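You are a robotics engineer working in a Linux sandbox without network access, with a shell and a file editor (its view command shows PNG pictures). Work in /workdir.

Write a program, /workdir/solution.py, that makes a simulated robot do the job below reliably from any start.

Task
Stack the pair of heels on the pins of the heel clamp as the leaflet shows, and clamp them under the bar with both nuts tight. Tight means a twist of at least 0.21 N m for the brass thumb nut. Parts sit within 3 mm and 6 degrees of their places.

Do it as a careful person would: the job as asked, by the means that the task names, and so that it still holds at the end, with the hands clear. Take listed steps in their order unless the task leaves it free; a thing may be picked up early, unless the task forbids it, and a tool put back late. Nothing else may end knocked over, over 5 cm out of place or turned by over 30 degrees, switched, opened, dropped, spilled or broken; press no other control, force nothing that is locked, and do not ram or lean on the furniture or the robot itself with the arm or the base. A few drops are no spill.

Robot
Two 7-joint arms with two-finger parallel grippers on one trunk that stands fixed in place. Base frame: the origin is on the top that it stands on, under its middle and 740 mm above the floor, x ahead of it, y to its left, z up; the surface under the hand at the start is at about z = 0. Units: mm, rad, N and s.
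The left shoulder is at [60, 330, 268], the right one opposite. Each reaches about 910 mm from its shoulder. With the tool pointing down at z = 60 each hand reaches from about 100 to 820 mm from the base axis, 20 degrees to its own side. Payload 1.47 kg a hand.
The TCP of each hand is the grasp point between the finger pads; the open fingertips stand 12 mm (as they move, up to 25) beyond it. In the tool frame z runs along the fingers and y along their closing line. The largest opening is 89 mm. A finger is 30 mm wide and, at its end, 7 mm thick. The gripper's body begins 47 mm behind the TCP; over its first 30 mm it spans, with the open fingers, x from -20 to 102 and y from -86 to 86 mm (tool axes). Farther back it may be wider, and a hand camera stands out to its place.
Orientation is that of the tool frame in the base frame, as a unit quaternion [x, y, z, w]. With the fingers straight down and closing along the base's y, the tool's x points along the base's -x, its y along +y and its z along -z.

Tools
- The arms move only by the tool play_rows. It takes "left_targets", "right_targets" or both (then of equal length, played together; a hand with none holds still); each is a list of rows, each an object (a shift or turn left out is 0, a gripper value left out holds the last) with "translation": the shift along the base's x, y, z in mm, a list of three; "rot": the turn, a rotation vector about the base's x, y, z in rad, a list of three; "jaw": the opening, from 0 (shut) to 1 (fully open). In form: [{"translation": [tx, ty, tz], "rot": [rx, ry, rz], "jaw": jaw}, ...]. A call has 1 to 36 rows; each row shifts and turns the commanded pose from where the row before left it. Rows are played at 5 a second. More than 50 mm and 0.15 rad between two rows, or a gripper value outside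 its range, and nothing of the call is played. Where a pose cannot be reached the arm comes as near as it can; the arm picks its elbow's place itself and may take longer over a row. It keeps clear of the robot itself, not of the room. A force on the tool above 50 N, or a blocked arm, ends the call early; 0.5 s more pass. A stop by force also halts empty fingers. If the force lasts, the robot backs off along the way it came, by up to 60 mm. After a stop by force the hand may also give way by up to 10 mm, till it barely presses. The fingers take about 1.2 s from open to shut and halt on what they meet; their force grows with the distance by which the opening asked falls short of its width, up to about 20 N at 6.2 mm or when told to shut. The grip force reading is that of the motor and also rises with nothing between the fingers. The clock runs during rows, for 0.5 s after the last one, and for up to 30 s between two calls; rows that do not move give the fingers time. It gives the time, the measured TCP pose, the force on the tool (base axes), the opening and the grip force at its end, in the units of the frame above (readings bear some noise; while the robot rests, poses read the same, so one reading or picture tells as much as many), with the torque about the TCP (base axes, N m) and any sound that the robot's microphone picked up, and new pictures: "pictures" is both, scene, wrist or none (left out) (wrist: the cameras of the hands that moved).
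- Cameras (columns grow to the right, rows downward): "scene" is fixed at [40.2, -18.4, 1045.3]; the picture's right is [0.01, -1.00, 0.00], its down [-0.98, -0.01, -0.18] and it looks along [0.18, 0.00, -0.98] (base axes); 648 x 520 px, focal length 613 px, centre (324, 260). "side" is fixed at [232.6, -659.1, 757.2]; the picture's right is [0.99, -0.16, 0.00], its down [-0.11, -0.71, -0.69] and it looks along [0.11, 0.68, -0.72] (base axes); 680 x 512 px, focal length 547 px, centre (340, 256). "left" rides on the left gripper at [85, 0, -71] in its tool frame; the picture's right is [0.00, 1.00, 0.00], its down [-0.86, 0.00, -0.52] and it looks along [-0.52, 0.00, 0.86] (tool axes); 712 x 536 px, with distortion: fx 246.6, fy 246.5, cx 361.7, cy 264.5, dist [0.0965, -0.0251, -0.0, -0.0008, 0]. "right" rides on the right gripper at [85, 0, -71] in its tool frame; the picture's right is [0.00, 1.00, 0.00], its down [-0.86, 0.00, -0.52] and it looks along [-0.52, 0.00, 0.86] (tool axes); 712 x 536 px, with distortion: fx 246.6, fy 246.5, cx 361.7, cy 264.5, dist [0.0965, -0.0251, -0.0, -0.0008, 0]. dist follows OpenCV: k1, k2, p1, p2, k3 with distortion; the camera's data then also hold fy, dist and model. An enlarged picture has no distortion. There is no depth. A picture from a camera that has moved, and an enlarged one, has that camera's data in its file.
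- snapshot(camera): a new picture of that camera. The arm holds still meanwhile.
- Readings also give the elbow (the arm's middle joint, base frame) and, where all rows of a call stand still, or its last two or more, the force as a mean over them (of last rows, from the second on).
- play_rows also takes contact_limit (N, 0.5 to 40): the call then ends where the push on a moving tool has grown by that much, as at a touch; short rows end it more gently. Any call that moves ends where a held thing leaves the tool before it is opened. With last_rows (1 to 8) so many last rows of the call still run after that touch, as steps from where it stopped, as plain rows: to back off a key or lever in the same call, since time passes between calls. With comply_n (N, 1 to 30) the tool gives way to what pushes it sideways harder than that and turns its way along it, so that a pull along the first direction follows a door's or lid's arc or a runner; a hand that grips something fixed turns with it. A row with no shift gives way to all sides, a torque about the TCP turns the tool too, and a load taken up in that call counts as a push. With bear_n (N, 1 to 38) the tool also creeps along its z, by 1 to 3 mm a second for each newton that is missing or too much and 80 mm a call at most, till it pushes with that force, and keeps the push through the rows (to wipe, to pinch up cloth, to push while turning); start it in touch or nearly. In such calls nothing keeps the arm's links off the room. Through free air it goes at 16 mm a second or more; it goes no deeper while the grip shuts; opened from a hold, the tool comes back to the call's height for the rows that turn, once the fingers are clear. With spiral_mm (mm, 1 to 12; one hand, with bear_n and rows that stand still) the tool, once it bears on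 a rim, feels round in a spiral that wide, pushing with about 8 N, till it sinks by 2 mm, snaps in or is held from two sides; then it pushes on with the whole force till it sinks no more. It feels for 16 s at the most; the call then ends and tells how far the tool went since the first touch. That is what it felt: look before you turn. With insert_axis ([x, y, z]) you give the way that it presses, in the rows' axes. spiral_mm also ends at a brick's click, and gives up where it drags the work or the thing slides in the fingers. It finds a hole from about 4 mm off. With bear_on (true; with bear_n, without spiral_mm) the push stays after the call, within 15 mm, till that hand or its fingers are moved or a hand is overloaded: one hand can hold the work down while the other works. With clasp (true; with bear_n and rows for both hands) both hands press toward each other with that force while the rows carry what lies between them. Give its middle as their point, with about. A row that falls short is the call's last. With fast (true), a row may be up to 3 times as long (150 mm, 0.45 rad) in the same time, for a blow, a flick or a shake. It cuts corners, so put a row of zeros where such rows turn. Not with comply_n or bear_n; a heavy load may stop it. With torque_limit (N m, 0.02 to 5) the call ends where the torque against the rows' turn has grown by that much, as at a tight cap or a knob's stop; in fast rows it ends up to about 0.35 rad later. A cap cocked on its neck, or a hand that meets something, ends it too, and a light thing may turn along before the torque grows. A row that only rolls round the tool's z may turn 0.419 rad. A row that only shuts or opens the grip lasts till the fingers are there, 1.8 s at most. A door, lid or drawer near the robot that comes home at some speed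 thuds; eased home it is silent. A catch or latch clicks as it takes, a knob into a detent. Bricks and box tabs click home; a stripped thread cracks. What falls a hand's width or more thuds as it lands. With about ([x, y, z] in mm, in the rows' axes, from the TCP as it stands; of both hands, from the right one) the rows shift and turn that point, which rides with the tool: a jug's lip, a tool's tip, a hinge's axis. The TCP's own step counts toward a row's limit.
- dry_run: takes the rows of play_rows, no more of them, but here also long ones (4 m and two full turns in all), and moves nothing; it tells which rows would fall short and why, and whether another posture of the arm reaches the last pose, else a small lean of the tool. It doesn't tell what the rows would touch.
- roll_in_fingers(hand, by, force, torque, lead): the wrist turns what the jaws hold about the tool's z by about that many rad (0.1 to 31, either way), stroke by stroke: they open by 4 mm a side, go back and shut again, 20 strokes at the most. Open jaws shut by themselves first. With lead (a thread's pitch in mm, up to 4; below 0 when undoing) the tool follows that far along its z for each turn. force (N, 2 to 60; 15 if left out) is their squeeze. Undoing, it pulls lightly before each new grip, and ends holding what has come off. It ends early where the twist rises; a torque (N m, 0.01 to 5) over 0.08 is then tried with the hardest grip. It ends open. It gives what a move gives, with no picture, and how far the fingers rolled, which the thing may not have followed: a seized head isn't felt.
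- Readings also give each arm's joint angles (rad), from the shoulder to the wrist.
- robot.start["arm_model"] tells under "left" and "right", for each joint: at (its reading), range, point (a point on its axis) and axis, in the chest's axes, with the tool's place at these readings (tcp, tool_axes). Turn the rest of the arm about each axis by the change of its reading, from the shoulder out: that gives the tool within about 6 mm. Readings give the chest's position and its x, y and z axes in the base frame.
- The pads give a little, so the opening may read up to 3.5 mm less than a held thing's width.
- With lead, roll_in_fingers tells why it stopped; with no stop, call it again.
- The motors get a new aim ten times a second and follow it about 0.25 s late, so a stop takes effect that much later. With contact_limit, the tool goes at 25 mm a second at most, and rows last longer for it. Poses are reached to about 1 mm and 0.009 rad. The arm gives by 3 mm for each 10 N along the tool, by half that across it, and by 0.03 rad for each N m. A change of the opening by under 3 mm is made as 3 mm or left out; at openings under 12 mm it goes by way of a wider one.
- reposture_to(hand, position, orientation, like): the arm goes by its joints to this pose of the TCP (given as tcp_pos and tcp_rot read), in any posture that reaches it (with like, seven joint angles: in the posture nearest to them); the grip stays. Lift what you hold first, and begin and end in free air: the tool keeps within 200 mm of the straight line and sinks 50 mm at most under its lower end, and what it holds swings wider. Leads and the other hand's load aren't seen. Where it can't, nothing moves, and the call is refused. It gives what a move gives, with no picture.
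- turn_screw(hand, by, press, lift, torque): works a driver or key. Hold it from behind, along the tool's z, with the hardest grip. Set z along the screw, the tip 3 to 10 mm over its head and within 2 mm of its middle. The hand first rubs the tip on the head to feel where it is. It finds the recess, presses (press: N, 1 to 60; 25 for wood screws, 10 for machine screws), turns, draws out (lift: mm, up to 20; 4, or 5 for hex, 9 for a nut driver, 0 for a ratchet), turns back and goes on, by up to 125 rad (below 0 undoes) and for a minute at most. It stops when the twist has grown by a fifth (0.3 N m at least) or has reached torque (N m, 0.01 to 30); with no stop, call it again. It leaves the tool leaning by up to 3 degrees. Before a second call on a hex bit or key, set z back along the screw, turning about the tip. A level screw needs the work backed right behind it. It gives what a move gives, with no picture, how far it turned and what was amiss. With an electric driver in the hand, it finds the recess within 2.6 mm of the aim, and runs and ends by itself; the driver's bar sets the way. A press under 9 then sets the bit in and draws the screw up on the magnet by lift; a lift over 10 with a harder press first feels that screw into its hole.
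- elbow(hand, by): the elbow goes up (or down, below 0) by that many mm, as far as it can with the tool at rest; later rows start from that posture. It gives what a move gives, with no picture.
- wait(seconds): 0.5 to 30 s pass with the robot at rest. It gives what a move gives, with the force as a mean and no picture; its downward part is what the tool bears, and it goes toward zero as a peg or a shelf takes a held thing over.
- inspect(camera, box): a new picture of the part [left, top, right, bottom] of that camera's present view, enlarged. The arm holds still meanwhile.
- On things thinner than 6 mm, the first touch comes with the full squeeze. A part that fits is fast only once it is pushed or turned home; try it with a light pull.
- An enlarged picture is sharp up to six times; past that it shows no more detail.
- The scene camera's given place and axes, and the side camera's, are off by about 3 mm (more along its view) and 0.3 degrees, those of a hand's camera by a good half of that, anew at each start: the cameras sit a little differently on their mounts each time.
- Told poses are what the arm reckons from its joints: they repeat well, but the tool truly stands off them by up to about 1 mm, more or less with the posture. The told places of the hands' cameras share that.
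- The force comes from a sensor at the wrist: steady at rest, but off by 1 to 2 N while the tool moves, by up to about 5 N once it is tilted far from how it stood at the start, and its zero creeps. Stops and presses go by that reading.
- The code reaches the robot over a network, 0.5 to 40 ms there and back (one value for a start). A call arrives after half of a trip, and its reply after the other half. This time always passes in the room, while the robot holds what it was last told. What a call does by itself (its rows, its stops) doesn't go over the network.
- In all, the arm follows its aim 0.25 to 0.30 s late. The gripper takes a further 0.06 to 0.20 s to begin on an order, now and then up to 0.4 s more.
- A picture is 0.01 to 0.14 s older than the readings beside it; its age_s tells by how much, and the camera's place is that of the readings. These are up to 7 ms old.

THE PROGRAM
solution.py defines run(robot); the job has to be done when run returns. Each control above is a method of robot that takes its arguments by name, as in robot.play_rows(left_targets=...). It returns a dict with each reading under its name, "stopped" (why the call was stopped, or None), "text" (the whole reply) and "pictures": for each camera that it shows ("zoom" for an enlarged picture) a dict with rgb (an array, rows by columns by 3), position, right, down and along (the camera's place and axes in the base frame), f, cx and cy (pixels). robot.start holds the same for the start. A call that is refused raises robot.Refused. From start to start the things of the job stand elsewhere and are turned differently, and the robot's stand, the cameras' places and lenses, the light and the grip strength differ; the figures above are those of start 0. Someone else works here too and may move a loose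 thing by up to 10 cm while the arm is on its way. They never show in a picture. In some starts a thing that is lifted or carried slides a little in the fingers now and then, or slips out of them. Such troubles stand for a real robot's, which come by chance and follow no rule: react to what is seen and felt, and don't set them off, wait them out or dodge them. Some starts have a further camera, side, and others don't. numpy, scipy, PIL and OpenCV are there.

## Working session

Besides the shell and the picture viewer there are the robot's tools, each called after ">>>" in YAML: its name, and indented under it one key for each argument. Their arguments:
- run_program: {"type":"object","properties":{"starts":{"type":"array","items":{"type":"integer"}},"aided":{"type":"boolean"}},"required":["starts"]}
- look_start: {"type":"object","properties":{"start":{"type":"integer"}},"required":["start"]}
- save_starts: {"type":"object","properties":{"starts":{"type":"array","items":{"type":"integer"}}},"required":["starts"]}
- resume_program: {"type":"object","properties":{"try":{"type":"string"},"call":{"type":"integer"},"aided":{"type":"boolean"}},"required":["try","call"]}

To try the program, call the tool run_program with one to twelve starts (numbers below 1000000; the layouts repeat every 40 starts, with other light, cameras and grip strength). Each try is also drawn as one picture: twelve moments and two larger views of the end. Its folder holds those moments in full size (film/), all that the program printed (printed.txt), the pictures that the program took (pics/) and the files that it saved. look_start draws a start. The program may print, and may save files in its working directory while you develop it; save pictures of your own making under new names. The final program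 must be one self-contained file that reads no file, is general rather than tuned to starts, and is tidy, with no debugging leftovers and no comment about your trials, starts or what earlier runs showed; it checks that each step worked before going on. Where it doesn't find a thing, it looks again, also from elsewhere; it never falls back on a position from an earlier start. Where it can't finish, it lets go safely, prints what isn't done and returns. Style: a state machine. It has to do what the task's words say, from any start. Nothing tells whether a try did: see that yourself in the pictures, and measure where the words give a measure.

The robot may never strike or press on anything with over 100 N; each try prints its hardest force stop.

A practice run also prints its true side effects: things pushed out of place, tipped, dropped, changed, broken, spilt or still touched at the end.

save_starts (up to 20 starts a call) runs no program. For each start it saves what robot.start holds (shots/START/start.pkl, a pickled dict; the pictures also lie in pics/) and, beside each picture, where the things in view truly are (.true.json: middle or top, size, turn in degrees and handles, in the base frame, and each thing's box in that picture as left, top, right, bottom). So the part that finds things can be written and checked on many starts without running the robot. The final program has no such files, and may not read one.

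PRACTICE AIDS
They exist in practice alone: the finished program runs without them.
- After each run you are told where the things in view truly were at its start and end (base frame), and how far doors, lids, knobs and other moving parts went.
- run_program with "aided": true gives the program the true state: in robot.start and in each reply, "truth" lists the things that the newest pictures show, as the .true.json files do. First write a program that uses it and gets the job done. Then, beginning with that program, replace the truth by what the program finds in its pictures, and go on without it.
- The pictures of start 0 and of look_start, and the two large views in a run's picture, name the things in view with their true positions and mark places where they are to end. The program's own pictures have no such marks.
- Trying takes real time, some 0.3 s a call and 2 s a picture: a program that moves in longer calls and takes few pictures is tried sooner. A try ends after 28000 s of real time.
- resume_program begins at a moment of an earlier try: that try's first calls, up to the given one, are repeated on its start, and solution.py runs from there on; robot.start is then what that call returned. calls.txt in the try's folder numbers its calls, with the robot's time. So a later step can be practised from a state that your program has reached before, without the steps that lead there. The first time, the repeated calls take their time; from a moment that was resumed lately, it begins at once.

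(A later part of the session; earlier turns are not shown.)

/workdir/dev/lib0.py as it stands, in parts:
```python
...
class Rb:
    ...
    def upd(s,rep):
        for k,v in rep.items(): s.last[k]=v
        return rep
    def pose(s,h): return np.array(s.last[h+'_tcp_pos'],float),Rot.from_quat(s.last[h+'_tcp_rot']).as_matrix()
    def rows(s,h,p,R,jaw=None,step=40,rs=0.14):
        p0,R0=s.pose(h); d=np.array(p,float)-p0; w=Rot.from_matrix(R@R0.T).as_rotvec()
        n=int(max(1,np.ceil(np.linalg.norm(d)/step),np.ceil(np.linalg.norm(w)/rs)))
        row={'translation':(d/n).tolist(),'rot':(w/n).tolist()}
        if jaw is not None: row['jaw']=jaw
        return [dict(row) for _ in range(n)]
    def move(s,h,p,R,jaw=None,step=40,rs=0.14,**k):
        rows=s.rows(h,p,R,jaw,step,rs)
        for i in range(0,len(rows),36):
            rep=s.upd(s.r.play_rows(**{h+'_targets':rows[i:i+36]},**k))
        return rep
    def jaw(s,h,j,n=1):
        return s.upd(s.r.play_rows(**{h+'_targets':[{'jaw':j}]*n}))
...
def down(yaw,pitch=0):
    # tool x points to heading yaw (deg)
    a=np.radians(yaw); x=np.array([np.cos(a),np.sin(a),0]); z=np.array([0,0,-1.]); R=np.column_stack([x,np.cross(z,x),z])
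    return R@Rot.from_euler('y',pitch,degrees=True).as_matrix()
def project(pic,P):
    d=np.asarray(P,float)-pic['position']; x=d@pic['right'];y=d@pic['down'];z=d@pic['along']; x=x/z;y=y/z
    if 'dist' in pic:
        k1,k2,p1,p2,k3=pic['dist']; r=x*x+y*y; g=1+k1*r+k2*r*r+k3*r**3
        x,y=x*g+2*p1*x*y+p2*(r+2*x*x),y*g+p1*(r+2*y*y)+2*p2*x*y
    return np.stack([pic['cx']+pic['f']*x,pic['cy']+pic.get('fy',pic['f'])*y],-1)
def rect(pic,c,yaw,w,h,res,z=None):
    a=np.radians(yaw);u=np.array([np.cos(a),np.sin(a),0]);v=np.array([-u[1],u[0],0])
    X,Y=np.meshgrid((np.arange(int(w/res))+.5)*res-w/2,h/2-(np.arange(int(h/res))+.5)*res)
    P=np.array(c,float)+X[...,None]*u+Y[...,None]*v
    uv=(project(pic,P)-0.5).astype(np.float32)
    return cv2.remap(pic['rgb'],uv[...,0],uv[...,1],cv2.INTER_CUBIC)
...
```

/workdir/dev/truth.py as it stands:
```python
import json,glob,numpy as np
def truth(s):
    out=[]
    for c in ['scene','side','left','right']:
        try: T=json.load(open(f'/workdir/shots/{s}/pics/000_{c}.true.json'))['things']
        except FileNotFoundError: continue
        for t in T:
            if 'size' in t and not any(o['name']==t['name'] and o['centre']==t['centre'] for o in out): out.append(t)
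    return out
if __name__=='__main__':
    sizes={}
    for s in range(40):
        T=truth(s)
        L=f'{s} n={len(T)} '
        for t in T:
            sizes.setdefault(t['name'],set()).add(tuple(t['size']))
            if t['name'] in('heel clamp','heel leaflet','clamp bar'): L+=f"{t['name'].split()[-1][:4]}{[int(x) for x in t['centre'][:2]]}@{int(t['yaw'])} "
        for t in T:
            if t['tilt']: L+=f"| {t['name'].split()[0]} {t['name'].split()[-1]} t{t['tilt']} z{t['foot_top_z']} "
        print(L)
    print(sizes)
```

View /workdir/view/a.png

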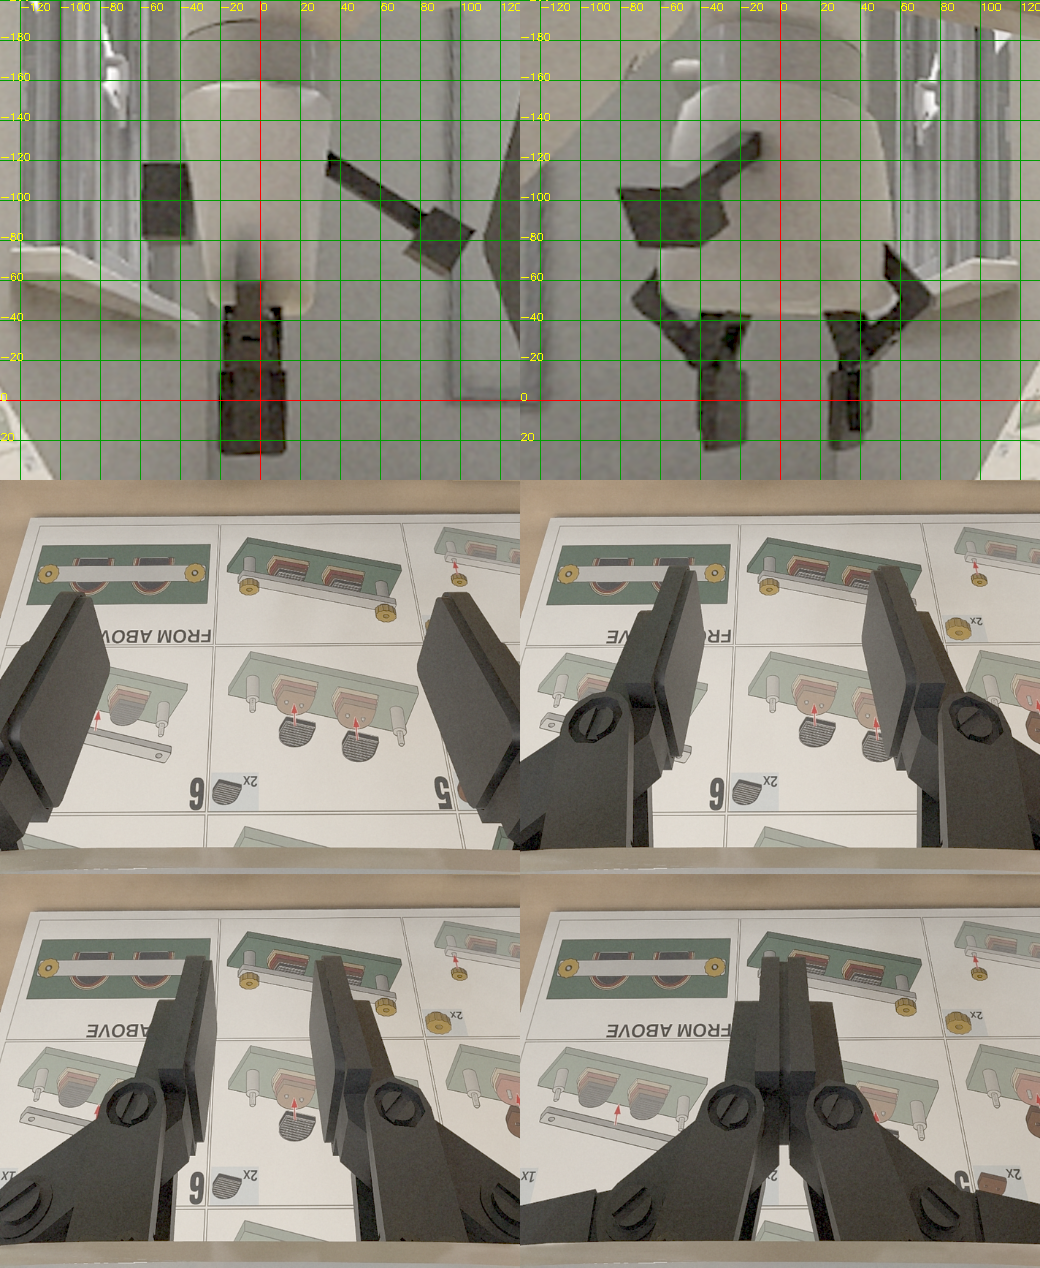

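```bash
cd /workdir
cat > dev/kin1.py <<'E'
import numpy as np
from scipy.spatial.transform import Rotation as Rot
SHOULDER=np.array([60.,-330,268])
MIRROR={'left':np.array([1,-1,1.]),'right':np.ones(3)}
OFF=np.array([[0,0,0],[0,0,0],[0,0,0],[52.5,0,293],[-77.5,0,342.5],[0,0,0],[-76,0,97.]])
LIM=np.array([[-3.05433, 3.05433], [-2.02458, 2.05949], [-3.05433, 3.05433], [-0.05236, 3.15905], [-3.05433, 3.05433], [-1.65806, 3.10669], [-3.05433, 3.05433]])
FLIP=np.diag([-1,-1,1.])
def ax(a,k):
    c,s=np.cos(a),np.sin(a);o,z=np.ones_like(a),np.zeros_like(a)
    m=[[c,-s,z],[s,c,z],[z,z,o]] if k=='z' else [[c,z,s],[z,o,z],[-s,z,c]]
    return np.moveaxis(np.array(m),(0,1),(-2,-1))
def frames(q):
    q=np.asarray(q,float); R=np.broadcast_to(np.eye(3),q.shape[:-1]+(3,3)); p=np.broadcast_to(SHOULDER,q.shape[:-1]+(3,)); out=[(p,R)]
    for i in range(7):
        p=p+R@OFF[i]; R=R@ax(q[...,i],'zy'[i%2]); out.append((p,R))
    out[7]=(p+150*R[...,2],R@FLIP)
    return out
def fk(h,q):
    p,R=frames(q)[7];m=MIRROR[h]
    return p*m,R*np.outer(m,m)
def ik(h,p,R,q7=np.arange(-3.0,3.001,0.025)):
    m=MIRROR[h];p=np.asarray(p,float)*m;R=R*np.outer(m,m)
    q7=np.repeat(q7,4);bend=np.tile([1,1,-1,-1],len(q7)//4);flip=np.tile([1,-1],len(q7)//2)
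    R6=R@FLIP@ax(-q7,'z');d=p-150*R[:,2]-R6@OFF[6]-SHOULDER;D=np.linalg.norm(d,axis=1);u=d/D[:,None]
    le,lf=np.linalg.norm(OFF[3]),np.linalg.norm(OFF[4])
    with np.errstate(invalid='ignore',divide='ignore'):
        q4=np.arccos((D*D-le*le-lf*lf)/(2*le*lf))+np.arctan2(52.5,293)+np.arctan2(77.5,342.5)
        d3=OFF[3]+ax(q4,'y')@OFF[4];ad=np.arctan2(d3[:,0],d3[:,2]);a6=R6[:,:,1]
        ua=(u*a6).sum(1);ap=a6-ua[:,None]*u;s=np.linalg.norm(ap,axis=1);ap/=s[:,None]
        c=-ua/s/np.tan(q4-ad);mm=c[:,None]*ap+(bend*np.sqrt(1-c*c))[:,None]*np.cross(u,ap)
        n=np.cross(u,mm);z3=np.cos(ad)[:,None]*u-np.sin(ad)[:,None]*mm;R3=np.stack([np.cross(n,z3),n,z3],-1)
        q2=flip*np.arccos(np.clip(R3[:,2,2],-1,1));q1=np.arctan2(flip*R3[:,1,2],flip*R3[:,0,2]);q3=np.arctan2(flip*R3[:,2,1],-flip*R3[:,2,0])
        M=np.swapaxes(R3@ax(q4,'y'),1,2)@R6
        q=np.stack([q1,q2,q3,q4,np.arctan2(-M[:,0,1],M[:,1,1]),np.arctan2(-M[:,2,0],M[:,2,2]),q7],1)
        return q[((q>LIM[:,0]+.03)&(q<LIM[:,1]-.03)).all(1)]
CAPS=[(0,(0,0,-268),(0,0,-40),49),(1,(0,-15,0),(0,60,0),50),(2,(0,78,0),(0,78,110),48),(2,(0,0,110),(0,78,110),49),(2,(0,0,110),(0,0,215),46),
(3,(0,0,215),(52.5,0,293),47),(3,(52.5,-10,293),(52.5,28,293),48),(4,(0,-66,0),(-77.5,-66,85),46),(4,(-77.5,-66,85),(-77.5,0,85),46),(4,(-77.5,0,85),(-77.5,0,180),45),
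(5,(0,0,-165),(0,-62,-85),38),(5,(0,-62,-85),(0,-62,0),38),(6,(0,-20,0),(0,25,0),40),(6,(0,0,0),(-76,0,0),40),(6,(-76,0,-25),(-76,0,97),42),
(7,(0,-20,-140),(0,-20,-75),37),(7,(0,20,-140),(0,20,-75),37),(7,(-42,0,-105),(-42,0,-90),22),(7,(88,-8,-78),(88,8,-78),20),(7,(35,0,-120),(85,0,-85),8),(7,(0,-58,-52),(0,58,-52),16),(7,(0,-30,0),(0,30,0),18)]
CL=np.array([c[0] for c in CAPS]);CA=np.array([c[1] for c in CAPS],float);CB=np.array([c[2] for c in CAPS],float);CR=np.array([c[3] for c in CAPS],float)
def caps(h,q):
    F=frames(q);p=np.stack([f[0] for f in F],-2)[...,CL,:];R=np.stack([f[1] for f in F],-3)[...,CL,:,:]
    return (p+(R@CA[...,None])[...,0])*MIRROR[h],(p+(R@CB[...,None])[...,0])*MIRROR[h]
def segdist(a,b,c,d):
    u,v,w=b-a,d-c,a-c;uu,vv,uv,uw,vw=[(x*y).sum(-1) for x,y in((u,u),(v,v),(u,v),(u,w),(v,w))]
    s=np.clip((uv*vw-vv*uw)/(uu*vv-uv*uv+1e-6),0,1);t=np.clip((uv*s+vw)/vv,0,1);s=np.clip((uv*t-uw)/uu,0,1)
    return np.linalg.norm(w+s[...,None]*u-t[...,None]*v,axis=-1)
PI,PJ=np.array([(i,j) for i in range(len(CAPS)) for j in range(len(CAPS)) if (CL[j]-CL[i]>=3 and not(CL[i]==4 and CL[j]==7 and False)) ]).T
def selfgap(h,q):
    A,B=caps(h,q);return segdist(A[...,PI,:],B[...,PI,:],A[...,PJ,:],B[...,PJ,:])-CR[PI]-CR[PJ]
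def othergap(h,q,qo):
    A,B=caps(h,q);C,D=caps('left' if h=='right' else 'right',qo)
    return segdist(A[...,:,None,:],B[...,:,None,:],C,D)-CR[:,None]-CR
E
cat > dev/t1.py <<'E'
import sys;sys.path.insert(0,'dev')
from kin1 import *; from lib0 import down
import pickle,time
np.set_printoptions(precision=2,suppress=True,linewidth=150)
s=pickle.load(open('shots/0/start.pkl','rb'))
for h in MIRROR:
    p,R=fk(h,s[h+'_joint angles']);Q=ik(h,p,R);print(p,s[h+'_tcp_pos'],len(Q),np.abs(fk(h,Q)[0]-p).max(),np.abs(fk(h,Q)[1]-R).max(),np.abs(Q-s[h+'_joint angles']).max(1).min(),selfgap(h,s[h+'_joint angles']).min())
for r in (200,170,140,120,105):
  for yaw in (0,45,90,135,-45,-90,-135):
    Q=ik('right',[60+r,-330,35],down(yaw))
    if not len(Q): print(r,yaw,'none');continue
    g=selfgap('right',Q);A,B=caps('right',Q);gm=np.minimum(g.min(1),np.where(A[:,1:14,2].min(1)>180,99,-99));i=gm.argmax();k=g[i].argmin()
    print(r,yaw,len(Q),(gm>5).sum(),round(gm[i]),Q[i],(PI[k],PJ[k]),frames(Q[i])[4][0])
E
python3 dev/t1.py
```

```text
[408.24 218.1  314.32] [408.0, 218.0, 314.3] 311 2.8421709430404007e-13 6.611464847816606e-16 0.01268129655829342 151.6019641544683
[385.21 -71.9  335.31] [384.7, -71.6, 335.7] 221 4.547473508864641e-13 1.0216437071330908e-15 0.04122425302880117 158.2223317892392
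200 0 280 230 87 [ 1.14  0.07 -1.19  2.68 -2.99 -0.44  2.95] (np.int64(0), np.int64(17)) [ 120.82 -314.79  558.99]
200 45 258 209 95 [ 1.06  0.06 -1.1   2.68 -3.02 -0.44  2.2 ] (np.int64(1), np.int64(14)) [ 120.78 -317.63  559.13]
200 90 272 225 77 [ 1.98 -0.07 -1.92  2.68  2.98 -0.44  1.77] (np.int64(0), np.int64(20)) [ 120.83 -346.23  558.93]
200 135 262 230 75 [ 1.13  0.07 -1.18  2.68 -3.   -0.44  0.6 ] (np.int64(0), np.int64(18)) [ 120.81 -315.29  559.02]
200 -45 258 208 95 [ 2.08 -0.06 -2.04  2.68  3.02 -0.44 -2.2 ] (np.int64(1), np.int64(14)) [ 120.78 -342.37  559.13]
200 -90 272 218 77 [ 1.23  0.09 -1.31  2.68 -2.94 -0.44 -1.83] (np.int64(0), np.int64(20)) [ 120.91 -309.69  558.66]
200 -135 262 221 75 [ 2.07 -0.06 -2.03  2.68  3.02 -0.44 -0.63] (np.int64(0), np.int64(18)) [ 120.78 -342.7   559.12]
170 0 244 160 57 [ 0.84 -0.08 -0.78  2.78  3.   -0.42 -2.95] (np.int64(0), np.int64(17)) [  96.18 -344.83  563.09]
170 45 220 148 68 [ 0.77 -0.08 -0.72  2.78  3.02 -0.42  2.52] (np.int64(1), np.int64(14)) [  96.15 -343.04  563.18]
170 90 224 150 47 [ 1.46  0.76 -1.83  2.95 -2.01 -0.83  0.15] (np.int64(0), np.int64(20)) [ 130.98 -144.23  489.49]
170 135 244 161 48 [ 0.95 -0.09 -0.88  2.78  2.96 -0.42  1.02] (np.int64(0), np.int64(18)) [  96.26 -348.63  562.86]
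170 -45 220 148 68 [ 2.37  0.08 -2.42  2.78 -3.02 -0.42 -2.53] (np.int64(1), np.int64(14)) [  96.15 -316.96  563.18]
170 -90 224 150 47 [ 2.27  0.09 -2.34  2.78 -2.99 -0.42 -1.78] (np.int64(0), np.int64(20)) [  96.2  -314.18  563.03]
170 -135 244 161 48 [ 2.19  0.09 -2.27  2.78 -2.96 -0.42 -1.03] (np.int64(0), np.int64(18)) [  96.26 -311.37  562.86]
140 0 252 139 27 [-2.6   0.17  2.69  2.89  2.96 -0.41 -2.88] (np.int64(0), np.int64(17)) [  69.2  -351.07  564.78]
140 45 232 130 41 [ 0.41 -0.16 -0.34  2.88  3.01 -0.41  2.55] (np.int64(0), np.int64(15)) [  69.02 -345.21  565.14]
140 90 234 141 17 [-2.76  0.16  2.82  2.88  3.02 -0.41  1.75] (np.int64(0), np.int64(20)) [  68.99 -344.05  565.2 ]
140 135 252 141 23 [ 0.45 -0.16 -0.37  2.88  2.99 -0.41  1.  ] (np.int64(0), np.int64(18)) [  69.07 -346.87  565.05]
140 -45 232 131 41 [ 2.64  0.17 -2.72  2.89 -2.97 -0.41 -2.6 ] (np.int64(0), np.int64(16)) [  69.14 -310.78  564.9 ]
140 -90 234 132 17 [ 0.93 -0.23 -0.74  2.91  2.76 -0.44 -1.03] (np.int64(0), np.int64(20)) [  70.68 -375.11  562.03]
140 -135 252 141 23 [-2.7   0.16  2.77  2.88  3.   -0.41 -0.58] (np.int64(0), np.int64(18)) [  69.06 -346.54  565.07]
120 0 224 126 7 [ 2.77  0.23 -2.86  2.95 -2.99 -0.41  2.9 ] (np.int64(0), np.int64(17)) [  49.12 -310.2   564.81]
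120 45 202 115 21 [ 2.79  0.23 -2.87  2.95 -2.99 -0.41  2.12] (np.int64(0), np.int64(15)) [  49.09 -311.06  564.86]
120 90 210 0 -3 [ 2.84  0.22 -2.91  2.95 -3.01 -0.41  1.37] (np.int64(0), np.int64(20)) [  48.98 -314.01  565.03]
120 135 224 126 8 [ 1.62  0.77 -2.08  3.11 -2.11 -0.79 -0.7 ] (np.int64(0), np.int64(18)) [  96.95 -141.81  495.65]
120 -45 202 115 21 [ 2.63  0.24 -2.76  2.96 -2.92 -0.42 -2.7 ] (np.int64(0), np.int64(16)) [  49.57 -301.51  564.12]
120 -90 210 0 -3 [-2.84  0.22  2.91  2.95  3.01 -0.41 -1.38] (np.int64(0), np.int64(20)) [  48.98 -345.99  565.03]
120 -135 224 126 8 [-0.54 -0.25  0.4   2.96 -2.9  -0.42 -1.15] (np.int64(0), np.int64(18)) [  49.69 -299.71  563.94]
105 0 188 0 -8 [ 2.73  0.29 -2.86  3.01 -2.95 -0.42  2.82] (np.int64(0), np.int64(17)) [  33.17 -302.56  563.18]
105 45 168 34 6 [ 0.35 -0.28 -0.24  3.    2.98 -0.42  2.62] (np.int64(0), np.int64(15)) [  32.9  -353.19  563.52]
105 90 188 0 -18 [ 2.16  0.42 -2.5   3.05 -2.6  -0.49  0.7 ] (np.int64(0), np.int64(20)) [  41.77 -245.77  552.92]
105 135 184 0 -1 [ 1.19 -0.52 -0.76  3.09  2.44 -0.56  1.9 ] (np.int64(0), np.int64(18)) [  51.6  -447.32  541.44]
105 -45 168 34 6 [ 2.82  0.28 -2.92  3.   -2.99 -0.42 -2.6 ] (np.int64(0), np.int64(16)) [  32.78 -309.01  563.68]
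105 -90 188 0 -18 [ 2.72  0.29 -2.85  3.01 -2.94 -0.42 -1.9 ] (np.int64(0), np.int64(20)) [  33.25 -301.43  563.08]
105 -135 184 0 -1 [-2.8   0.28  2.91  3.    2.98 -0.42 -0.53] (np.int64(0), np.int64(18)) [  32.86 -352.45  563.58]
```

```bash
cd /workdir; cat dev/lib0.py dev/kin1.py > solution.py; cat >> solution.py <<'E'
import time,re
np.set_printoptions(precision=2,suppress=True,linewidth=150)
def dry(b,h,poses):
    p0,R0=b.pose(h); rows=[]
    for p,R in poses:
        rows.append({'translation':(np.array(p)-p0).tolist(),'rot':Rot.from_matrix(R@R0.T).as_rotvec().tolist()}); p0,R0=np.array(p,float),R
    return b.r.dry_run(**{h+'_targets':rows})['text'].replace('hand would fall short','').replace('the arm would ','')[:130]
def run(robot):
    b=Rb(robot); f=open('log.txt','w')
    def P(*a): print(*a,file=f,flush=True)
    def Q(h): return np.array(b.last[h+'_joint angles'])
    def rp(h,q,say=True):
        p,R=fk(h,q);t=b.last['time_s'];t0=time.time();q0=Q(h)
        try: b.upd(robot.reposture_to(hand=h,position=p.tolist(),orientation=Rot.from_matrix(R).as_quat().tolist(),like=list(map(float,q))))
        except robot.Refused as e: P('refused',q,e);return False
        if say:P('rp',h,np.array(q),'dq',round(np.abs(Q(h)-q).max(),3),'span',round(np.abs(q0-q).max(),2),'dp',b.pose(h)[0]-p,round(b.last['time_s']-t,1),round(time.time()-t0,1),b.last['stopped'])
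        return True
    def near(h,p,R,q):
        S=ik(h,p,R,np.arange(-3,3,.005));return S[np.linalg.norm(S-q,axis=1).argmin()]
    P(Q('left'),Q('right'))
    rp('left',[0,-.3,0,2.,0,1.44,0])
    P(b.last['text'])
    b.jaw('right',.45);b.jaw('left',.45)
    rp('right',near('right',[330,-330,300],down(0),[0,0,0,2.3,0,1,0]))
    rp('right',near('right',[300,-330,180],down(45),[0,0,0,2.5,1.5,.2,.5]))
    for yaw in (45,0,90,135,-45,-90):
        q=near('right',[260,-330,120],down(yaw),[0.2,0,-.1,2.7,2.9,-.5,2.9-np.radians(yaw)-(6.1 if yaw<0 else 0)])
        if rp('right',q):
            for z in (120,78,35):
                P(yaw,z,dry(b,'right',[([260,-330,z],down(yaw)),([150,-330,z],down(yaw))]))
    b.move('right',[230,-330,120],down(-90));P(Q('right'))
    b.move('right',[230,-330,220],down(-90));P(Q('right'))
    b.move('right',[230,-330,120],down(-90));P(Q('right'))
    b.move('right',[260,-330,200],down(-90));P(Q('right'))
    rp('right',[0,-.1,0,2.1,0,1.14,0])
    rp('right',[.6,0,-2.17,2.1,0,1.04,0])
    for az in (0,45,80):
        u=np.array([np.cos(np.radians(az)),np.sin(np.radians(az)),0]);c=np.array([60,-330,0.])
        for dy in (0,45,90,135,-45,-90):
            yaw=az+dy
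            S=ik('left',c+200*u+[0,0,120],down(yaw));S=S[(np.abs(S[:,2])<1.5)&(np.abs(S[:,4])<1.5)]
            if not len(S):P('none');continue
            q=S[(np.abs(S[:,2])+np.abs(S[:,4])).argmin()]
            if az==0 and dy==0: rp('left',np.r_[q[0],-.1,0,2,0,1.24,q[6]])
            if rp('left',q,False):
                for z in (78,):
                    P('L',az,dy,z,dry(b,'left',[(c+200*u+[0,0,z],down(yaw)),(c+90*u+[0,0,z],down(yaw))]))
E
```

```text
(no output)
```

>>> run_program:
  starts: [20]
  aided: true

```text
start 20: the program ran to its end; ended at 101 s after 72 calls; force stops 1, the hardest at 58 N; side effects: none; picture: runs/007_start20/film.png
truly, at the start (base frame, mm): heel clamp middle [276.0, 78.0, 32.0], turned 148.0 degrees; wide heel lift middle [202.0, 237.0, 4.0], turned 50.0 degrees; wide heel lift middle [383.0, 406.0, 12.0], turned -87.0 degrees; medium heel lift middle [394.0, 321.0, 12.0], turned 127.0 degrees; medium heel lift middle [246.0, 360.0, 12.0], turned 8.0 degrees; narrow heel lift middle [312.0, 302.0, 12.0], turned -178.0 degrees; narrow heel lift middle [181.0, 442.0, 12.0], turned -131.0 degrees; rubber heel tip middle [97.0, -93.0, 4.0], turned -43.0 degrees; rubber heel tip middle [307.0, -101.0, 12.0], turned -176.0 degrees; clamp bar middle [172.0, -194.0, 13.0], turned -15.0 degrees; brass thumb nut middle [324.0, -193.0, 17.0], turned -101.0 degrees; brass thumb nut middle [391.0, -181.0, 17.0], turned 90.0 degrees; heel leaflet middle [543.0, 110.0, 133.0], turned -90.0 degrees; lift board middle [293.0, 360.0, 4.0], turned -90.0 degrees; clamp parts board middle [293.0, -130.0, 4.0], turned -90.0 degrees
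truly, at the end (base frame, mm): heel clamp middle [276.0, 78.0, 32.0], turned 148.0 degrees; wide heel lift middle [202.0, 237.0, 4.0], turned 50.0 degrees; wide heel lift middle [383.0, 406.0, 12.0], turned -87.0 degrees; medium heel lift middle [394.0, 321.0, 12.0], turned 127.0 degrees; medium heel lift middle [246.0, 360.0, 12.0], turned 8.0 degrees; narrow heel lift middle [312.0, 302.0, 12.0], turned -178.0 degrees; narrow heel lift middle [181.0, 442.0, 12.0], turned -131.0 degrees; rubber heel tip middle [97.0, -93.0, 4.0], turned -43.0 degrees; rubber heel tip middle [307.0, -101.0, 12.0], turned -176.0 degrees; clamp bar middle [172.0, -194.0, 13.0], turned -15.0 degrees; brass thumb nut middle [324.0, -193.0, 17.0], turned -101.0 degrees; brass thumb nut middle [391.0, -181.0, 17.0], turned 90.0 degrees; clamp parts board middle [293.0, -130.0, 4.0], turned -90.0 degrees; yellow cloth middle [356.0, -379.0, 16.0], its own corners [[312.0, -383.0, 19.0], [338.0, -494.0, 1.0], [311.0, -331.0, 11.0], [391.0, -308.0, 5.0]], 23% lying open
```

```bash
cd /workdir; cat runs/*_start20/log.txt | cut -c1-170
```

```text
[-1.06 -0.39  0.49  2.18  0.19  1.31  2.5 ] [ 0.07  0.36  0.82  1.62 -0.27  1.28 -2.2 ]
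rp left [ 0.   -0.3   0.    2.    0.    1.44  0.  ] dq 0.033 span 2.5 dp [-0.39 -0.1   0.03] 3.6 4.4 None
time_s: 3.6
left_tcp_pos: [449.2, 329.9, 349.3]
left_tcp_rot: [1.0, 0.001, 0.001, -0.001]
left_wrist_force: [0.4, 0.0, -0.2]
left_torque: [-0.01, 0.05, -0.01]
left_opening: 88.8
left_finger_force: 0.1
left_joint angles: [-0.033, -0.3, 0.03, 2.002, 0.007, 1.44, -0.005]
left_elbow: [23.0, 327.1, 563.1]
right_tcp_pos: [459.7, 51.5, 259.5]
right_tcp_rot: [0.0, 1.0, 0.001, 0.002]
right_wrist_force: [0.0, 0.0, 0.0]
right_torque: [0.0, 0.0, 0.0]
right_opening: 88.8
right_finger_force: 0.1
right_joint angles: [0.075, 0.356, 0.824, 1.616, -0.271, 1.285, -2.199]
right_elbow: [192.0, -281.0, 529.9]
chest position: [-0.3, 0.1, 267.8]
chest axes: [[1.0, 0.0, 0.0], [0.0, 1.0, 0.0], [0.0, 0.0, 1.0]]
rp right [-0.   -0.73  0.    2.45  0.    1.42 -0.  ] dq 0.005 span 2.2 dp [-0.3  0.   0.2] 3.2 3.5 None
rp right [-0.06 -0.82  0.06  2.84  0.05  1.12 -0.83] dq 0.013 span 0.83 dp [-0.3 -0.4  0.2] 1.7 2.2 None
rp right [ 0.41 -0.24 -0.34  2.62  3.02 -0.75  2.51] dq 0.033 span 3.33 dp [-0.3  0.4  0.4] 4.4 4.8 None
45 120 right : row 2 (row 2: meet the robot's body; short by 23.0 mm and 0.0 rad; no clear posture reaches the last pose from here)
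45 78 right : row 2 (row 2: meet the robot's body; short by 29.0 mm and 0.0 rad; no clear posture reaches the last pose from here)
45 35 right : row 2 (row 2: meet the robot's body; short by 37.0 mm and 0.0 rad; no clear posture reaches the last pose from here)
rp right [-0.08 -0.95  0.1   3.07  0.09  1.02 -0.07] dq 0.011 span 2.94 dp [-0.4 -0.3 -0.2] 4.4 5.4 None
0 120 right : row 2 (row 2: joint 2, 4 at its end (1 is at the shoulder); short by 35.0 mm and 0.0 rad; no clear posture reaches the las
0 78 right : row 2 (row 2: joint 2, 4 at its end (1 is at the shoulder); short by 66.0 mm and 0.0 rad; no clear posture reaches the las
0 35 right : row 2 (row 2: joint 4 at its end (1 is at the shoulder); short by 85.0 mm and 0.0 rad; no clear posture reaches the last p
rp right [ 0.41 -0.24 -0.34  2.62  3.02 -0.75  1.73] dq 0.019 span 2.94 dp [ 0.2 -0.1  0.3] 4.1 5.9 None
90 120 right : row 2 (row 2: meet the robot's body; short by 54.0 mm and 0.0 rad; no clear posture reaches the last pose from here)
90 78 right : row 2 (row 2: meet the robot's body; short by 55.0 mm and 0.0 rad; no clear posture reaches the last pose from here)
90 35 right : row 2 (row 2: meet the robot's body; short by 66.0 mm and 0.0 rad; no clear posture reaches the last pose from here)
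rp right [ 0.41 -0.24 -0.35  2.62  3.02 -0.75  0.94] dq 0.034 span 0.78 dp [ 0.2 -0.3 -0. ] 1.7 2.0 None
135 120 right : row 2 (row 2: meet the robot's body; short by 31.0 mm and 0.0 rad; no clear posture reaches the last pose from here)
135 78 right : row 2 (row 2: meet the robot's body; short by 34.0 mm and 0.0 rad; no clear posture reaches the last pose from here)
135 35 right : row 2 (row 2: meet the robot's body; short by 44.0 mm and 0.0 rad; no clear posture reaches the last pose from here)
rp right [ 0.41 -0.24 -0.35  2.62  3.02 -0.75 -2.2 ] dq 0.065 span 3.15 dp [-0.3  0.2 -0.3] 4.3 4.8 None
-45 120 right : row 2 (row 2: meet the robot's body; short by 28.0 mm and 0.0 rad; no clear posture reaches the last pose from here)
-45 78 right : row 2 (row 2: meet the robot's body; short by 28.0 mm and 0.0 rad; no clear posture reaches the last pose from here)
-45 35 right : row 2 (row 2: meet the robot's body; short by 37.0 mm and 0.0 rad; no clear posture reaches the last pose from here)
rp right [ 0.41 -0.24 -0.35  2.62  3.02 -0.75 -1.41] dq 0.012 span 0.75 dp [-0.1 -0.  -0.3] 1.7 2.0 None
-90 120 right : row 2 (row 2: meet the robot's body; short by 52.0 mm and 0.0 rad; no clear posture reaches the last pose from here)
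-90 78 right : row 2 (row 2: meet the robot's body; short by 54.0 mm and 0.0 rad; no clear posture reaches the last pose from here)
-90 35 right : row 2 (row 2: meet the robot's body; short by 66.0 mm and 0.0 rad; no clear posture reaches the last pose from here)
[ 0.41 -0.36 -0.32  2.72  2.98 -0.77 -1.34]
[ 0.42 -0.54 -0.27  2.54  2.99 -1.13 -1.31]
[ 0.45 -0.35 -0.34  2.72  2.97 -0.77 -1.32]
[ 0.43 -0.39 -0.32  2.49  3.   -1.03 -1.36]
rp right [ 0.   -0.1   0.    2.1   0.    1.14  0.  ] dq 0.075 span 3.0 dp [ 3.23 13.    4.36] 4.1 4.9 None
rp right [ 0.6   0.   -2.17  2.1   0.    1.04  0.  ] dq 2.156 span 2.14 dp [446.93 471.67  40.69] 1.1 2.4 stopped (right hand): the force on the tool passed its limit at 
rp left [ 1.28 -0.1   0.    2.    0.    1.24  1.27] dq 0.037 span 1.31 dp [-0.39 -0.44  0.09] 2.2 3.1 None
L 0 0 78 left : row 2 (row 2: meet the other arm; short by 38.0 mm and 0.0 rad; no clear posture reaches the last pose from here)
L 0 45 78 left : row 2 (row 2: meet the other arm; short by 32.0 mm and 0.0 rad; no clear posture reaches the last pose from here)
L 0 90 78 left : row 2 (row 2: meet the robot's body; short by 53.0 mm and 0.0 rad; no clear posture reaches the last pose from here)
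L 0 135 78 left : row 2 (row 2: meet the other arm; short by 34.0 mm and 0.0 rad; no clear posture reaches the last pose from here)
L 0 -45 78 left : row 2 (row 2: meet the other arm; short by 31.0 mm and 0.0 rad; no clear posture reaches the last pose from here)
L 0 -90 78 left : row 2 (row 2: meet the robot's body; short by 53.0 mm and 0.0 rad; no clear posture reaches the last pose from here)
L 45 0 78 left : row 2 (row 2: meet the other arm; short by 37.0 mm and 0.0 rad; no clear posture reaches the last pose from here)
L 45 45 78 left : row 2 (row 2: meet the other arm; short by 37.0 mm and 0.0 rad; no clear posture reaches the last pose from here)
L 45 90 78 left : row 2 (row 2: meet the robot's body; short by 47.0 mm and 0.0 rad; no clear posture reaches the last pose from here)
L 45 135 78 left : row 2 (row 2: meet the other arm; short by 35.0 mm and 0.0 rad; no clear posture reaches the last pose from here)
L 45 -45 78 left : row 2 (row 2: meet the other arm; short by 37.0 mm and 0.0 rad; no clear posture reaches the last pose from here)
L 45 -90 78 left : row 2 (row 2: meet the other arm; short by 47.0 mm and 0.0 rad; no clear posture reaches the last pose from here)
L 80 0 78 left : row 2 (row 2: meet the other arm; short by 82.0 mm and 0.0 rad; no clear posture reaches the last pose from here)
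L 80 45 78 left : row 2 (row 2: meet the other arm; short by 82.0 mm and 0.0 rad; no clear posture reaches the last pose from here)
L 80 90 78 left : row 2 (row 2: meet the other arm; short by 82.0 mm and 0.0 rad; no clear posture reaches the last pose from here)
L 80 135 78 left : row 2 (row 2: meet the other arm; short by 82.0 mm and 0.0 rad; no clear posture reaches the last pose from here)
L 80 -45 78 left : row 2 (row 2: meet the other arm; short by 82.0 mm and 0.0 rad; no clear posture reaches the last pose from here)
L 80 -90 78 left : row 2 (row 2: meet the other arm; short by 93.0 mm and 0.0 rad; no clear posture reaches the last pose from here)
```

```bash
cd /workdir
cat > dev/v4.py <<'E'
import sys;sys.path.insert(0,'dev')
from lib0 import *
from kin1 import fk
print(fk('right',[0,-.1,0,2.1,0,1.14,0])[0])
ims=[]
def mark(pic,pts,col):
    im=pic['im']
    for a,b in pts:
        uv=project(pic,np.linspace(a,b,20)); ok=((np.linspace(a,b,20)-pic['position'])@pic['along'])>30
        cv2.polylines(im,[uv[ok].astype(np.int32)],False,col,1)
from truth import truth
for s,c in ((6,'scene'),(14,'scene'),(3,'scene'),(20,'side'),(14,'side'),(10,'side')):
    pic=pickle.load(open(f'shots/{s}/start.pkl','rb'))['pictures'][c];pic['im']=pic['rgb'][:,:,::-1].copy()
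    mark(pic,[([-50,0,130],[-50,0,900])],(0,255,0));mark(pic,[([0,0,0],[0,0,130]),([75,0,130],[-80,0,130])],(0,0,255))
    t=[t for t in truth(s) if 'leaf' in t['name']][0];x,y=t['centre'][:2];x-=96.5
    Q=[[x,y-210,3],[x,y+210,3],[x+150,y+210,265],[x+150,y-210,265]];mark(pic,list(zip(Q,Q[1:]+Q[:1])),(255,0,0))
    mark(pic,[([570,y-300,300],[570,y-900,300])],(0,255,255))
    ims.append(cv2.resize(pic['im'],(560,440)))
cv2.imwrite('view/a.png',np.vstack([np.hstack(ims[:3]),np.hstack(ims[3:])]))
E
python3 dev/v4.py
```

```text
[ 503.065565   -330.          245.83908875]
```

View /workdir/view/a.png

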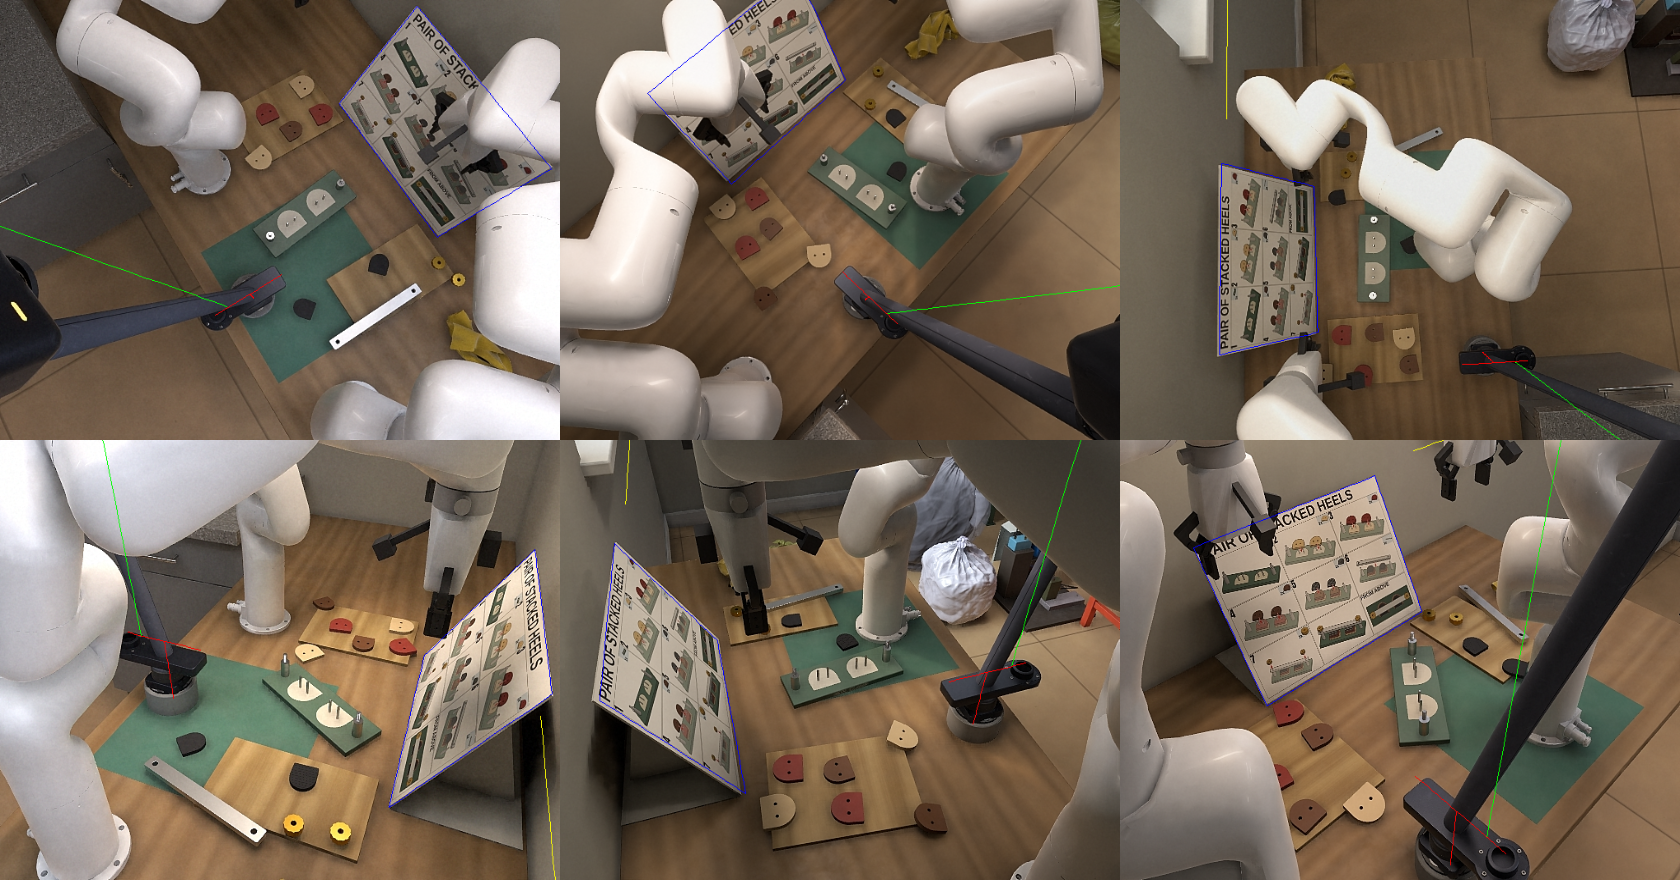

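```bash
cd /workdir; python3 - <<'E'
import pickle,numpy as np
def hit(s,c,u,v,ax=1,val=0):
    p=pickle.load(open(f'shots/{s}/start.pkl','rb'))['pictures'][c];H,W=p['rgb'].shape[:2];u*=W/560;v*=H/440
    d=p['along']+p['right']*(u-p['cx'])/p['f']+p['down']*(v-p['cy'])/p['f'];return (p['position']+d*(val-p['position'][ax])/d[ax]).round()
print(hit(10,'side',345,360),hit(10,'side',440,190),hit(10,'side',545,20),hit(10,'side',285,355),hit(10,'side',395,420))
print(hit(14,'side',420,235),hit(14,'side',478,125),hit(14,'side',383,240),hit(14,'side',478,232))
print(hit(3,'scene',420,380),hit(3,'scene',555,425))
for z in (250,300,350): print('sill',hit(3,'scene',92,63,2,z),hit(14,'side',55,35,2,z))
E
mkdir -p src; cat > src/a_base.py <<'E'
"""Stack a pair of heels on the pins of a heel clamp and clamp them under the bar.

Every thing is found in pictures by fitting a model of its edges.  Every posture is
chosen by inverse kinematics against a capsule model of the robot and the room.  The job
itself is a state machine (class Job) in which each state checks its own outcome.

Poses are 4 x 4 matrices in the base frame; units are mm, rad, N and s.
"""
import itertools
from dataclasses import dataclass, field

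import cv2
import numpy as np
from scipy.spatial.transform import Rotation

UP = np.array([0.0, 0.0, 1.0])
HANDS = ("left", "right")
OTHER = {"left": "right", "right": "left"}


# --------------------------------------------------------------------------- geometry

def rotation(vector):
    return Rotation.from_rotvec(vector).as_matrix()


def rotation_vector(matrix):
    return Rotation.from_matrix(matrix[:3, :3]).as_rotvec()


def pose(position=(0, 0, 0), matrix=np.eye(3)):
    result = np.eye(4)
    result[:3, :3] = matrix
    result[:3, 3] = position
    return result


def flat_pose(x, y, z, yaw=0.0):
    return pose((x, y, z), rotation(UP * yaw))


def inverse(frame):
    return pose(-frame[:3, :3].T @ frame[:3, 3], frame[:3, :3].T)


def apply(frame, points):
    return np.asarray(points, float) @ frame[:3, :3].T + frame[:3, 3]


def shifted(frame, shift):
    return pose(frame[:3, 3] + shift, frame[:3, :3])


def turned(frame, vector, about):
    """The frame turned by a rotation vector about a point."""
    matrix = rotation(vector)
    return pose(about + matrix @ (frame[:3, 3] - about), matrix @ frame[:3, :3])


def yaw_of(frame):
    return np.arctan2(frame[1, 0] - frame[0, 1], frame[0, 0] + frame[1, 1])


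def tilt_of(frame):
    return np.arccos(np.clip(frame[2, 2], -1, 1))


def wrap(angle, period=2 * np.pi):
    return (angle + period / 2) % period - period / 2


def norm(vectors):
    return np.linalg.norm(vectors, axis=-1)


def unit(vectors):
    return vectors / (norm(vectors)[..., None] + 1e-12)


def apart(one, two):
    """Distance and angle between two poses."""
    return norm(one[:3, 3] - two[:3, 3]), norm(rotation_vector(inverse(one) @ two))


def box_points(low, high):
    return np.array(list(itertools.product(*zip(low, high))), float)
E
cat > dev/shape1.py <<'E'
import sys;sys.path.insert(0,'dev')
from lib0 import *
from truth import truth
from scipy.optimize import least_squares
from scipy.ndimage import map_coordinates,gaussian_filter
np.set_printoptions(precision=2,suppress=True,linewidth=170)
T=truth(0); d='runs/005_start0/'
for i in [1,4,5,6,7,8,11]:
    t=T[i]; pic,_=pickle.load(open(d+f'part{i}.pkl','rb'))
    c=t['centre'][:2]+[t['foot_top_z'][1]]
    res=.1;im=rect(pic,c,t['yaw'],70,70,res).astype(float);g=[gaussian_filter(im[...,k],1.2) for k in range(3)]
    def ray(c,a,r0,r1):
        r=np.arange(r0,r1,.02);X=c[0]+r*np.cos(a);Y=c[1]+r*np.sin(a)
        v=np.stack([map_coordinates(k,[(35-Y)/res-.5,(X+35)/res-.5],order=3,prefilter=False) for k in g],1);m=np.linalg.norm(np.gradient(v,axis=0),axis=1);k=m.argmax();return np.array([X[k],Y[k]])
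    def circ(c,r0,r1):
        for _ in range(3):
            P=np.array([ray(c,a,r0,r1) for a in np.arange(0,6.28,.1)]);s=least_squares(lambda x:np.linalg.norm(P-x[:2],axis=1)-x[2],[*c,3],loss='cauchy',f_scale=.05).x;c=s[:2]
        return s
    w,L=t['size'][:2]
    if 'nut' in t['name']:
        h=circ([0,0],3,6);print('nut hole',h);P=np.array([ray(h[:2],a,12,16) for a in np.radians(np.arange(-60,0,2.5))]);print(np.linalg.norm(P-h[:2],axis=1));continue
    if 'lift' in t['name']:
        x0={1:-2.5,4:-1.3,5:-1.6,6:-1.7}[i];y0={1:-4.2,4:-2.4,5:-1.5,6:-1.3}[i]
        a,b=circ([x0-11,y0],2,4.2),circ([x0+11,y0],2,4.2);o=(a+b)[:2]/2;th=np.arctan2(*(b-a)[1::-1]);sc=22/np.linalg.norm((b-a)[:2]);print(t['name'],'holes',a,b,'scale',sc)
    else: o={7:[0,0],8:[1.3,-2.2]}[i];th=0;sc=1;o=np.array(o)+[0,1.8]
    Rm=np.array([[np.cos(th),-np.sin(th)],[np.sin(th),np.cos(th)]])
    A=np.radians(np.arange(0,181,15));P=(np.array([ray(o,a+th,18,34) for a in A])-o)@Rm*sc
    print('  r',np.linalg.norm(P,axis=1));print('  ellipse',np.hypot(P[:,0]/(w/2),P[:,1]/(L-24)))
    for y in(-5,-10,-15,-20): print('  y',y,[round(((ray(o+Rm@[0,y],a+th,17,32)-o)@Rm*sc)[0],2) for a in(0,np.pi)],end='')
    print('  flat',[round(((ray(o+Rm@[x,0],th-np.pi/2,22,27)-o)@Rm*sc)[1],2) for x in(-15,0,15)])
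E
python3 dev/shape1.py
```

```text
[-11.   0. 165.] [-81.   0. 460.] [-121.    0.  604.] [95.  0. 68.] [-93.   0. 132.]
[ 13.   0. 128.] [-42.   0. 329.] [ 87.   0. 137.] [-116.   -0.   99.]
[-51.   0. 297.] [-145.    0.  547.]
sill [ 628. -757.  250.] [ 618. -810.  250.]
sill [ 603. -726.  300.] [ 597. -660.  300.]
sill [ 579. -695.  350.] [ 576. -510.  350.]
wide heel lift holes [-13.52  -4.17   2.96] [ 8.57 -4.26  2.96] scale 0.9958276537311955
  r [29.04 29.08 29.42 29.93 30.43 30.87 31.07 30.85 30.43 29.95 29.48 33.52 32.32]
  ellipse [1.   1.   1.   1.   1.   1.   1.   1.   1.   1.   1.   1.15 1.11]
  y -5 [np.float64(28.8), np.float64(-28.82)]  y -10 [np.float64(28.6), np.float64(-28.58)]  y -15 [np.float64(28.4), np.float64(-28.36)]  y -20 [np.float64(28.2), np.float64(-28.18)]  flat [np.float64(-24.04), np.float64(-24.02), np.float64(-24.0)]
medium heel lift holes [-12.25  -2.4    2.98] [ 9.93 -2.39  2.99] scale 0.9921473242016086
  r [26.53 26.59 26.99 27.44 27.96 28.38 28.57 28.38 27.94 27.44 26.97 26.55 33.53]
  ellipse [1.02 1.02 1.02 1.02 1.02 1.02 1.02 1.02 1.02 1.02 1.02 1.02 1.29]
  y -5 [np.float64(26.33), np.float64(-26.29)]  y -10 [np.float64(26.11), np.float64(-26.07)]  y -15 [np.float64(25.95), np.float64(-25.9)]  y -20 [np.float64(25.74), np.float64(-25.68)]  flat [np.float64(-24.01), np.float64(-23.97), np.float64(-23.95)]
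narrow heel lift holes [-12.64  -1.55   2.99] [ 9.49 -1.52  2.99] scale 0.9939423894969956
  r [24.05 24.11 24.49 24.95 25.44 25.9  26.06 25.88 25.46 24.97 22.98 24.03 33.16]
  ellipse [1.   1.   1.   1.   1.   1.   1.   1.   1.   1.   0.94 1.   1.38]
  y -5 [np.float64(23.83), np.float64(-23.72)]  y -10 [np.float64(23.66), np.float64(-23.6)]  y -15 [np.float64(23.44), np.float64(-23.38)]  y -20 [np.float64(23.22), np.float64(-23.16)]  flat [np.float64(-22.9), np.float64(-23.93), np.float64(-24.27)]
narrow heel lift holes [-12.72  -1.26   2.98] [ 9.43 -1.23  2.99] scale 0.9932138944198663
  r [24.1  24.12 24.49 24.93 25.45 25.88 26.06 25.88 25.57 26.02 24.41 24.04 33.07]
  ellipse [1.   1.   1.   1.   1.   1.   1.   1.   1.   1.04 1.   1.   1.38]
  y -5 [np.float64(23.9), np.float64(-23.8)]  y -10 [np.float64(23.62), np.float64(-23.6)]  y -15 [np.float64(23.44), np.float64(-23.38)]  y -20 [np.float64(23.2), np.float64(-23.18)]  flat [np.float64(-24.49), np.float64(-24.33), np.float64(-24.61)]
  r [21.46 21.46 21.78 22.18 22.66 23.08 33.16 23.16 22.82 33.16 32.6  22.96 21.68]
  ellipse [0.98 0.97 0.97 0.97 0.97 0.97 1.38 0.97 0.97 1.45 1.45 1.04 0.99]
  y -5 [np.float64(21.28), np.float64(-21.48)]  y -10 [np.float64(21.08), np.float64(-21.28)]  y -15 [np.float64(29.64), np.float64(-22.58)]  y -20 [np.float64(26.3), np.float64(-20.8)]  flat [np.float64(-23.78), np.float64(-23.76), np.float64(-23.74)]
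  r [33.64 32.78 32.52 22.24 22.44 22.72 22.84 22.68 22.32 21.96 21.62 21.42 21.5 ]
  ellipse [1.53 1.48 1.45 0.97 0.96 0.95 0.95 0.95 0.95 0.96 0.96 0.97 0.98]
  y -5 [np.float64(21.44), np.float64(-21.38)]  y -10 [np.float64(21.2), np.float64(-31.12)]  y -15 [np.float64(20.96), np.float64(-28.9)]  y -20 [np.float64(20.72), np.float64(-26.64)]  flat [np.float64(-24.14), np.float64(-24.22), np.float64(-24.3)]
nut hole [0.07 0.72 4.34]
[14.68 14.48 14.28 14.1  13.88 13.68 13.56 13.7  13.9  14.12 14.3  14.48 14.66 14.46 14.24 14.08 13.86 13.66 13.54 13.7  13.88 14.12 14.28 14.48]
```

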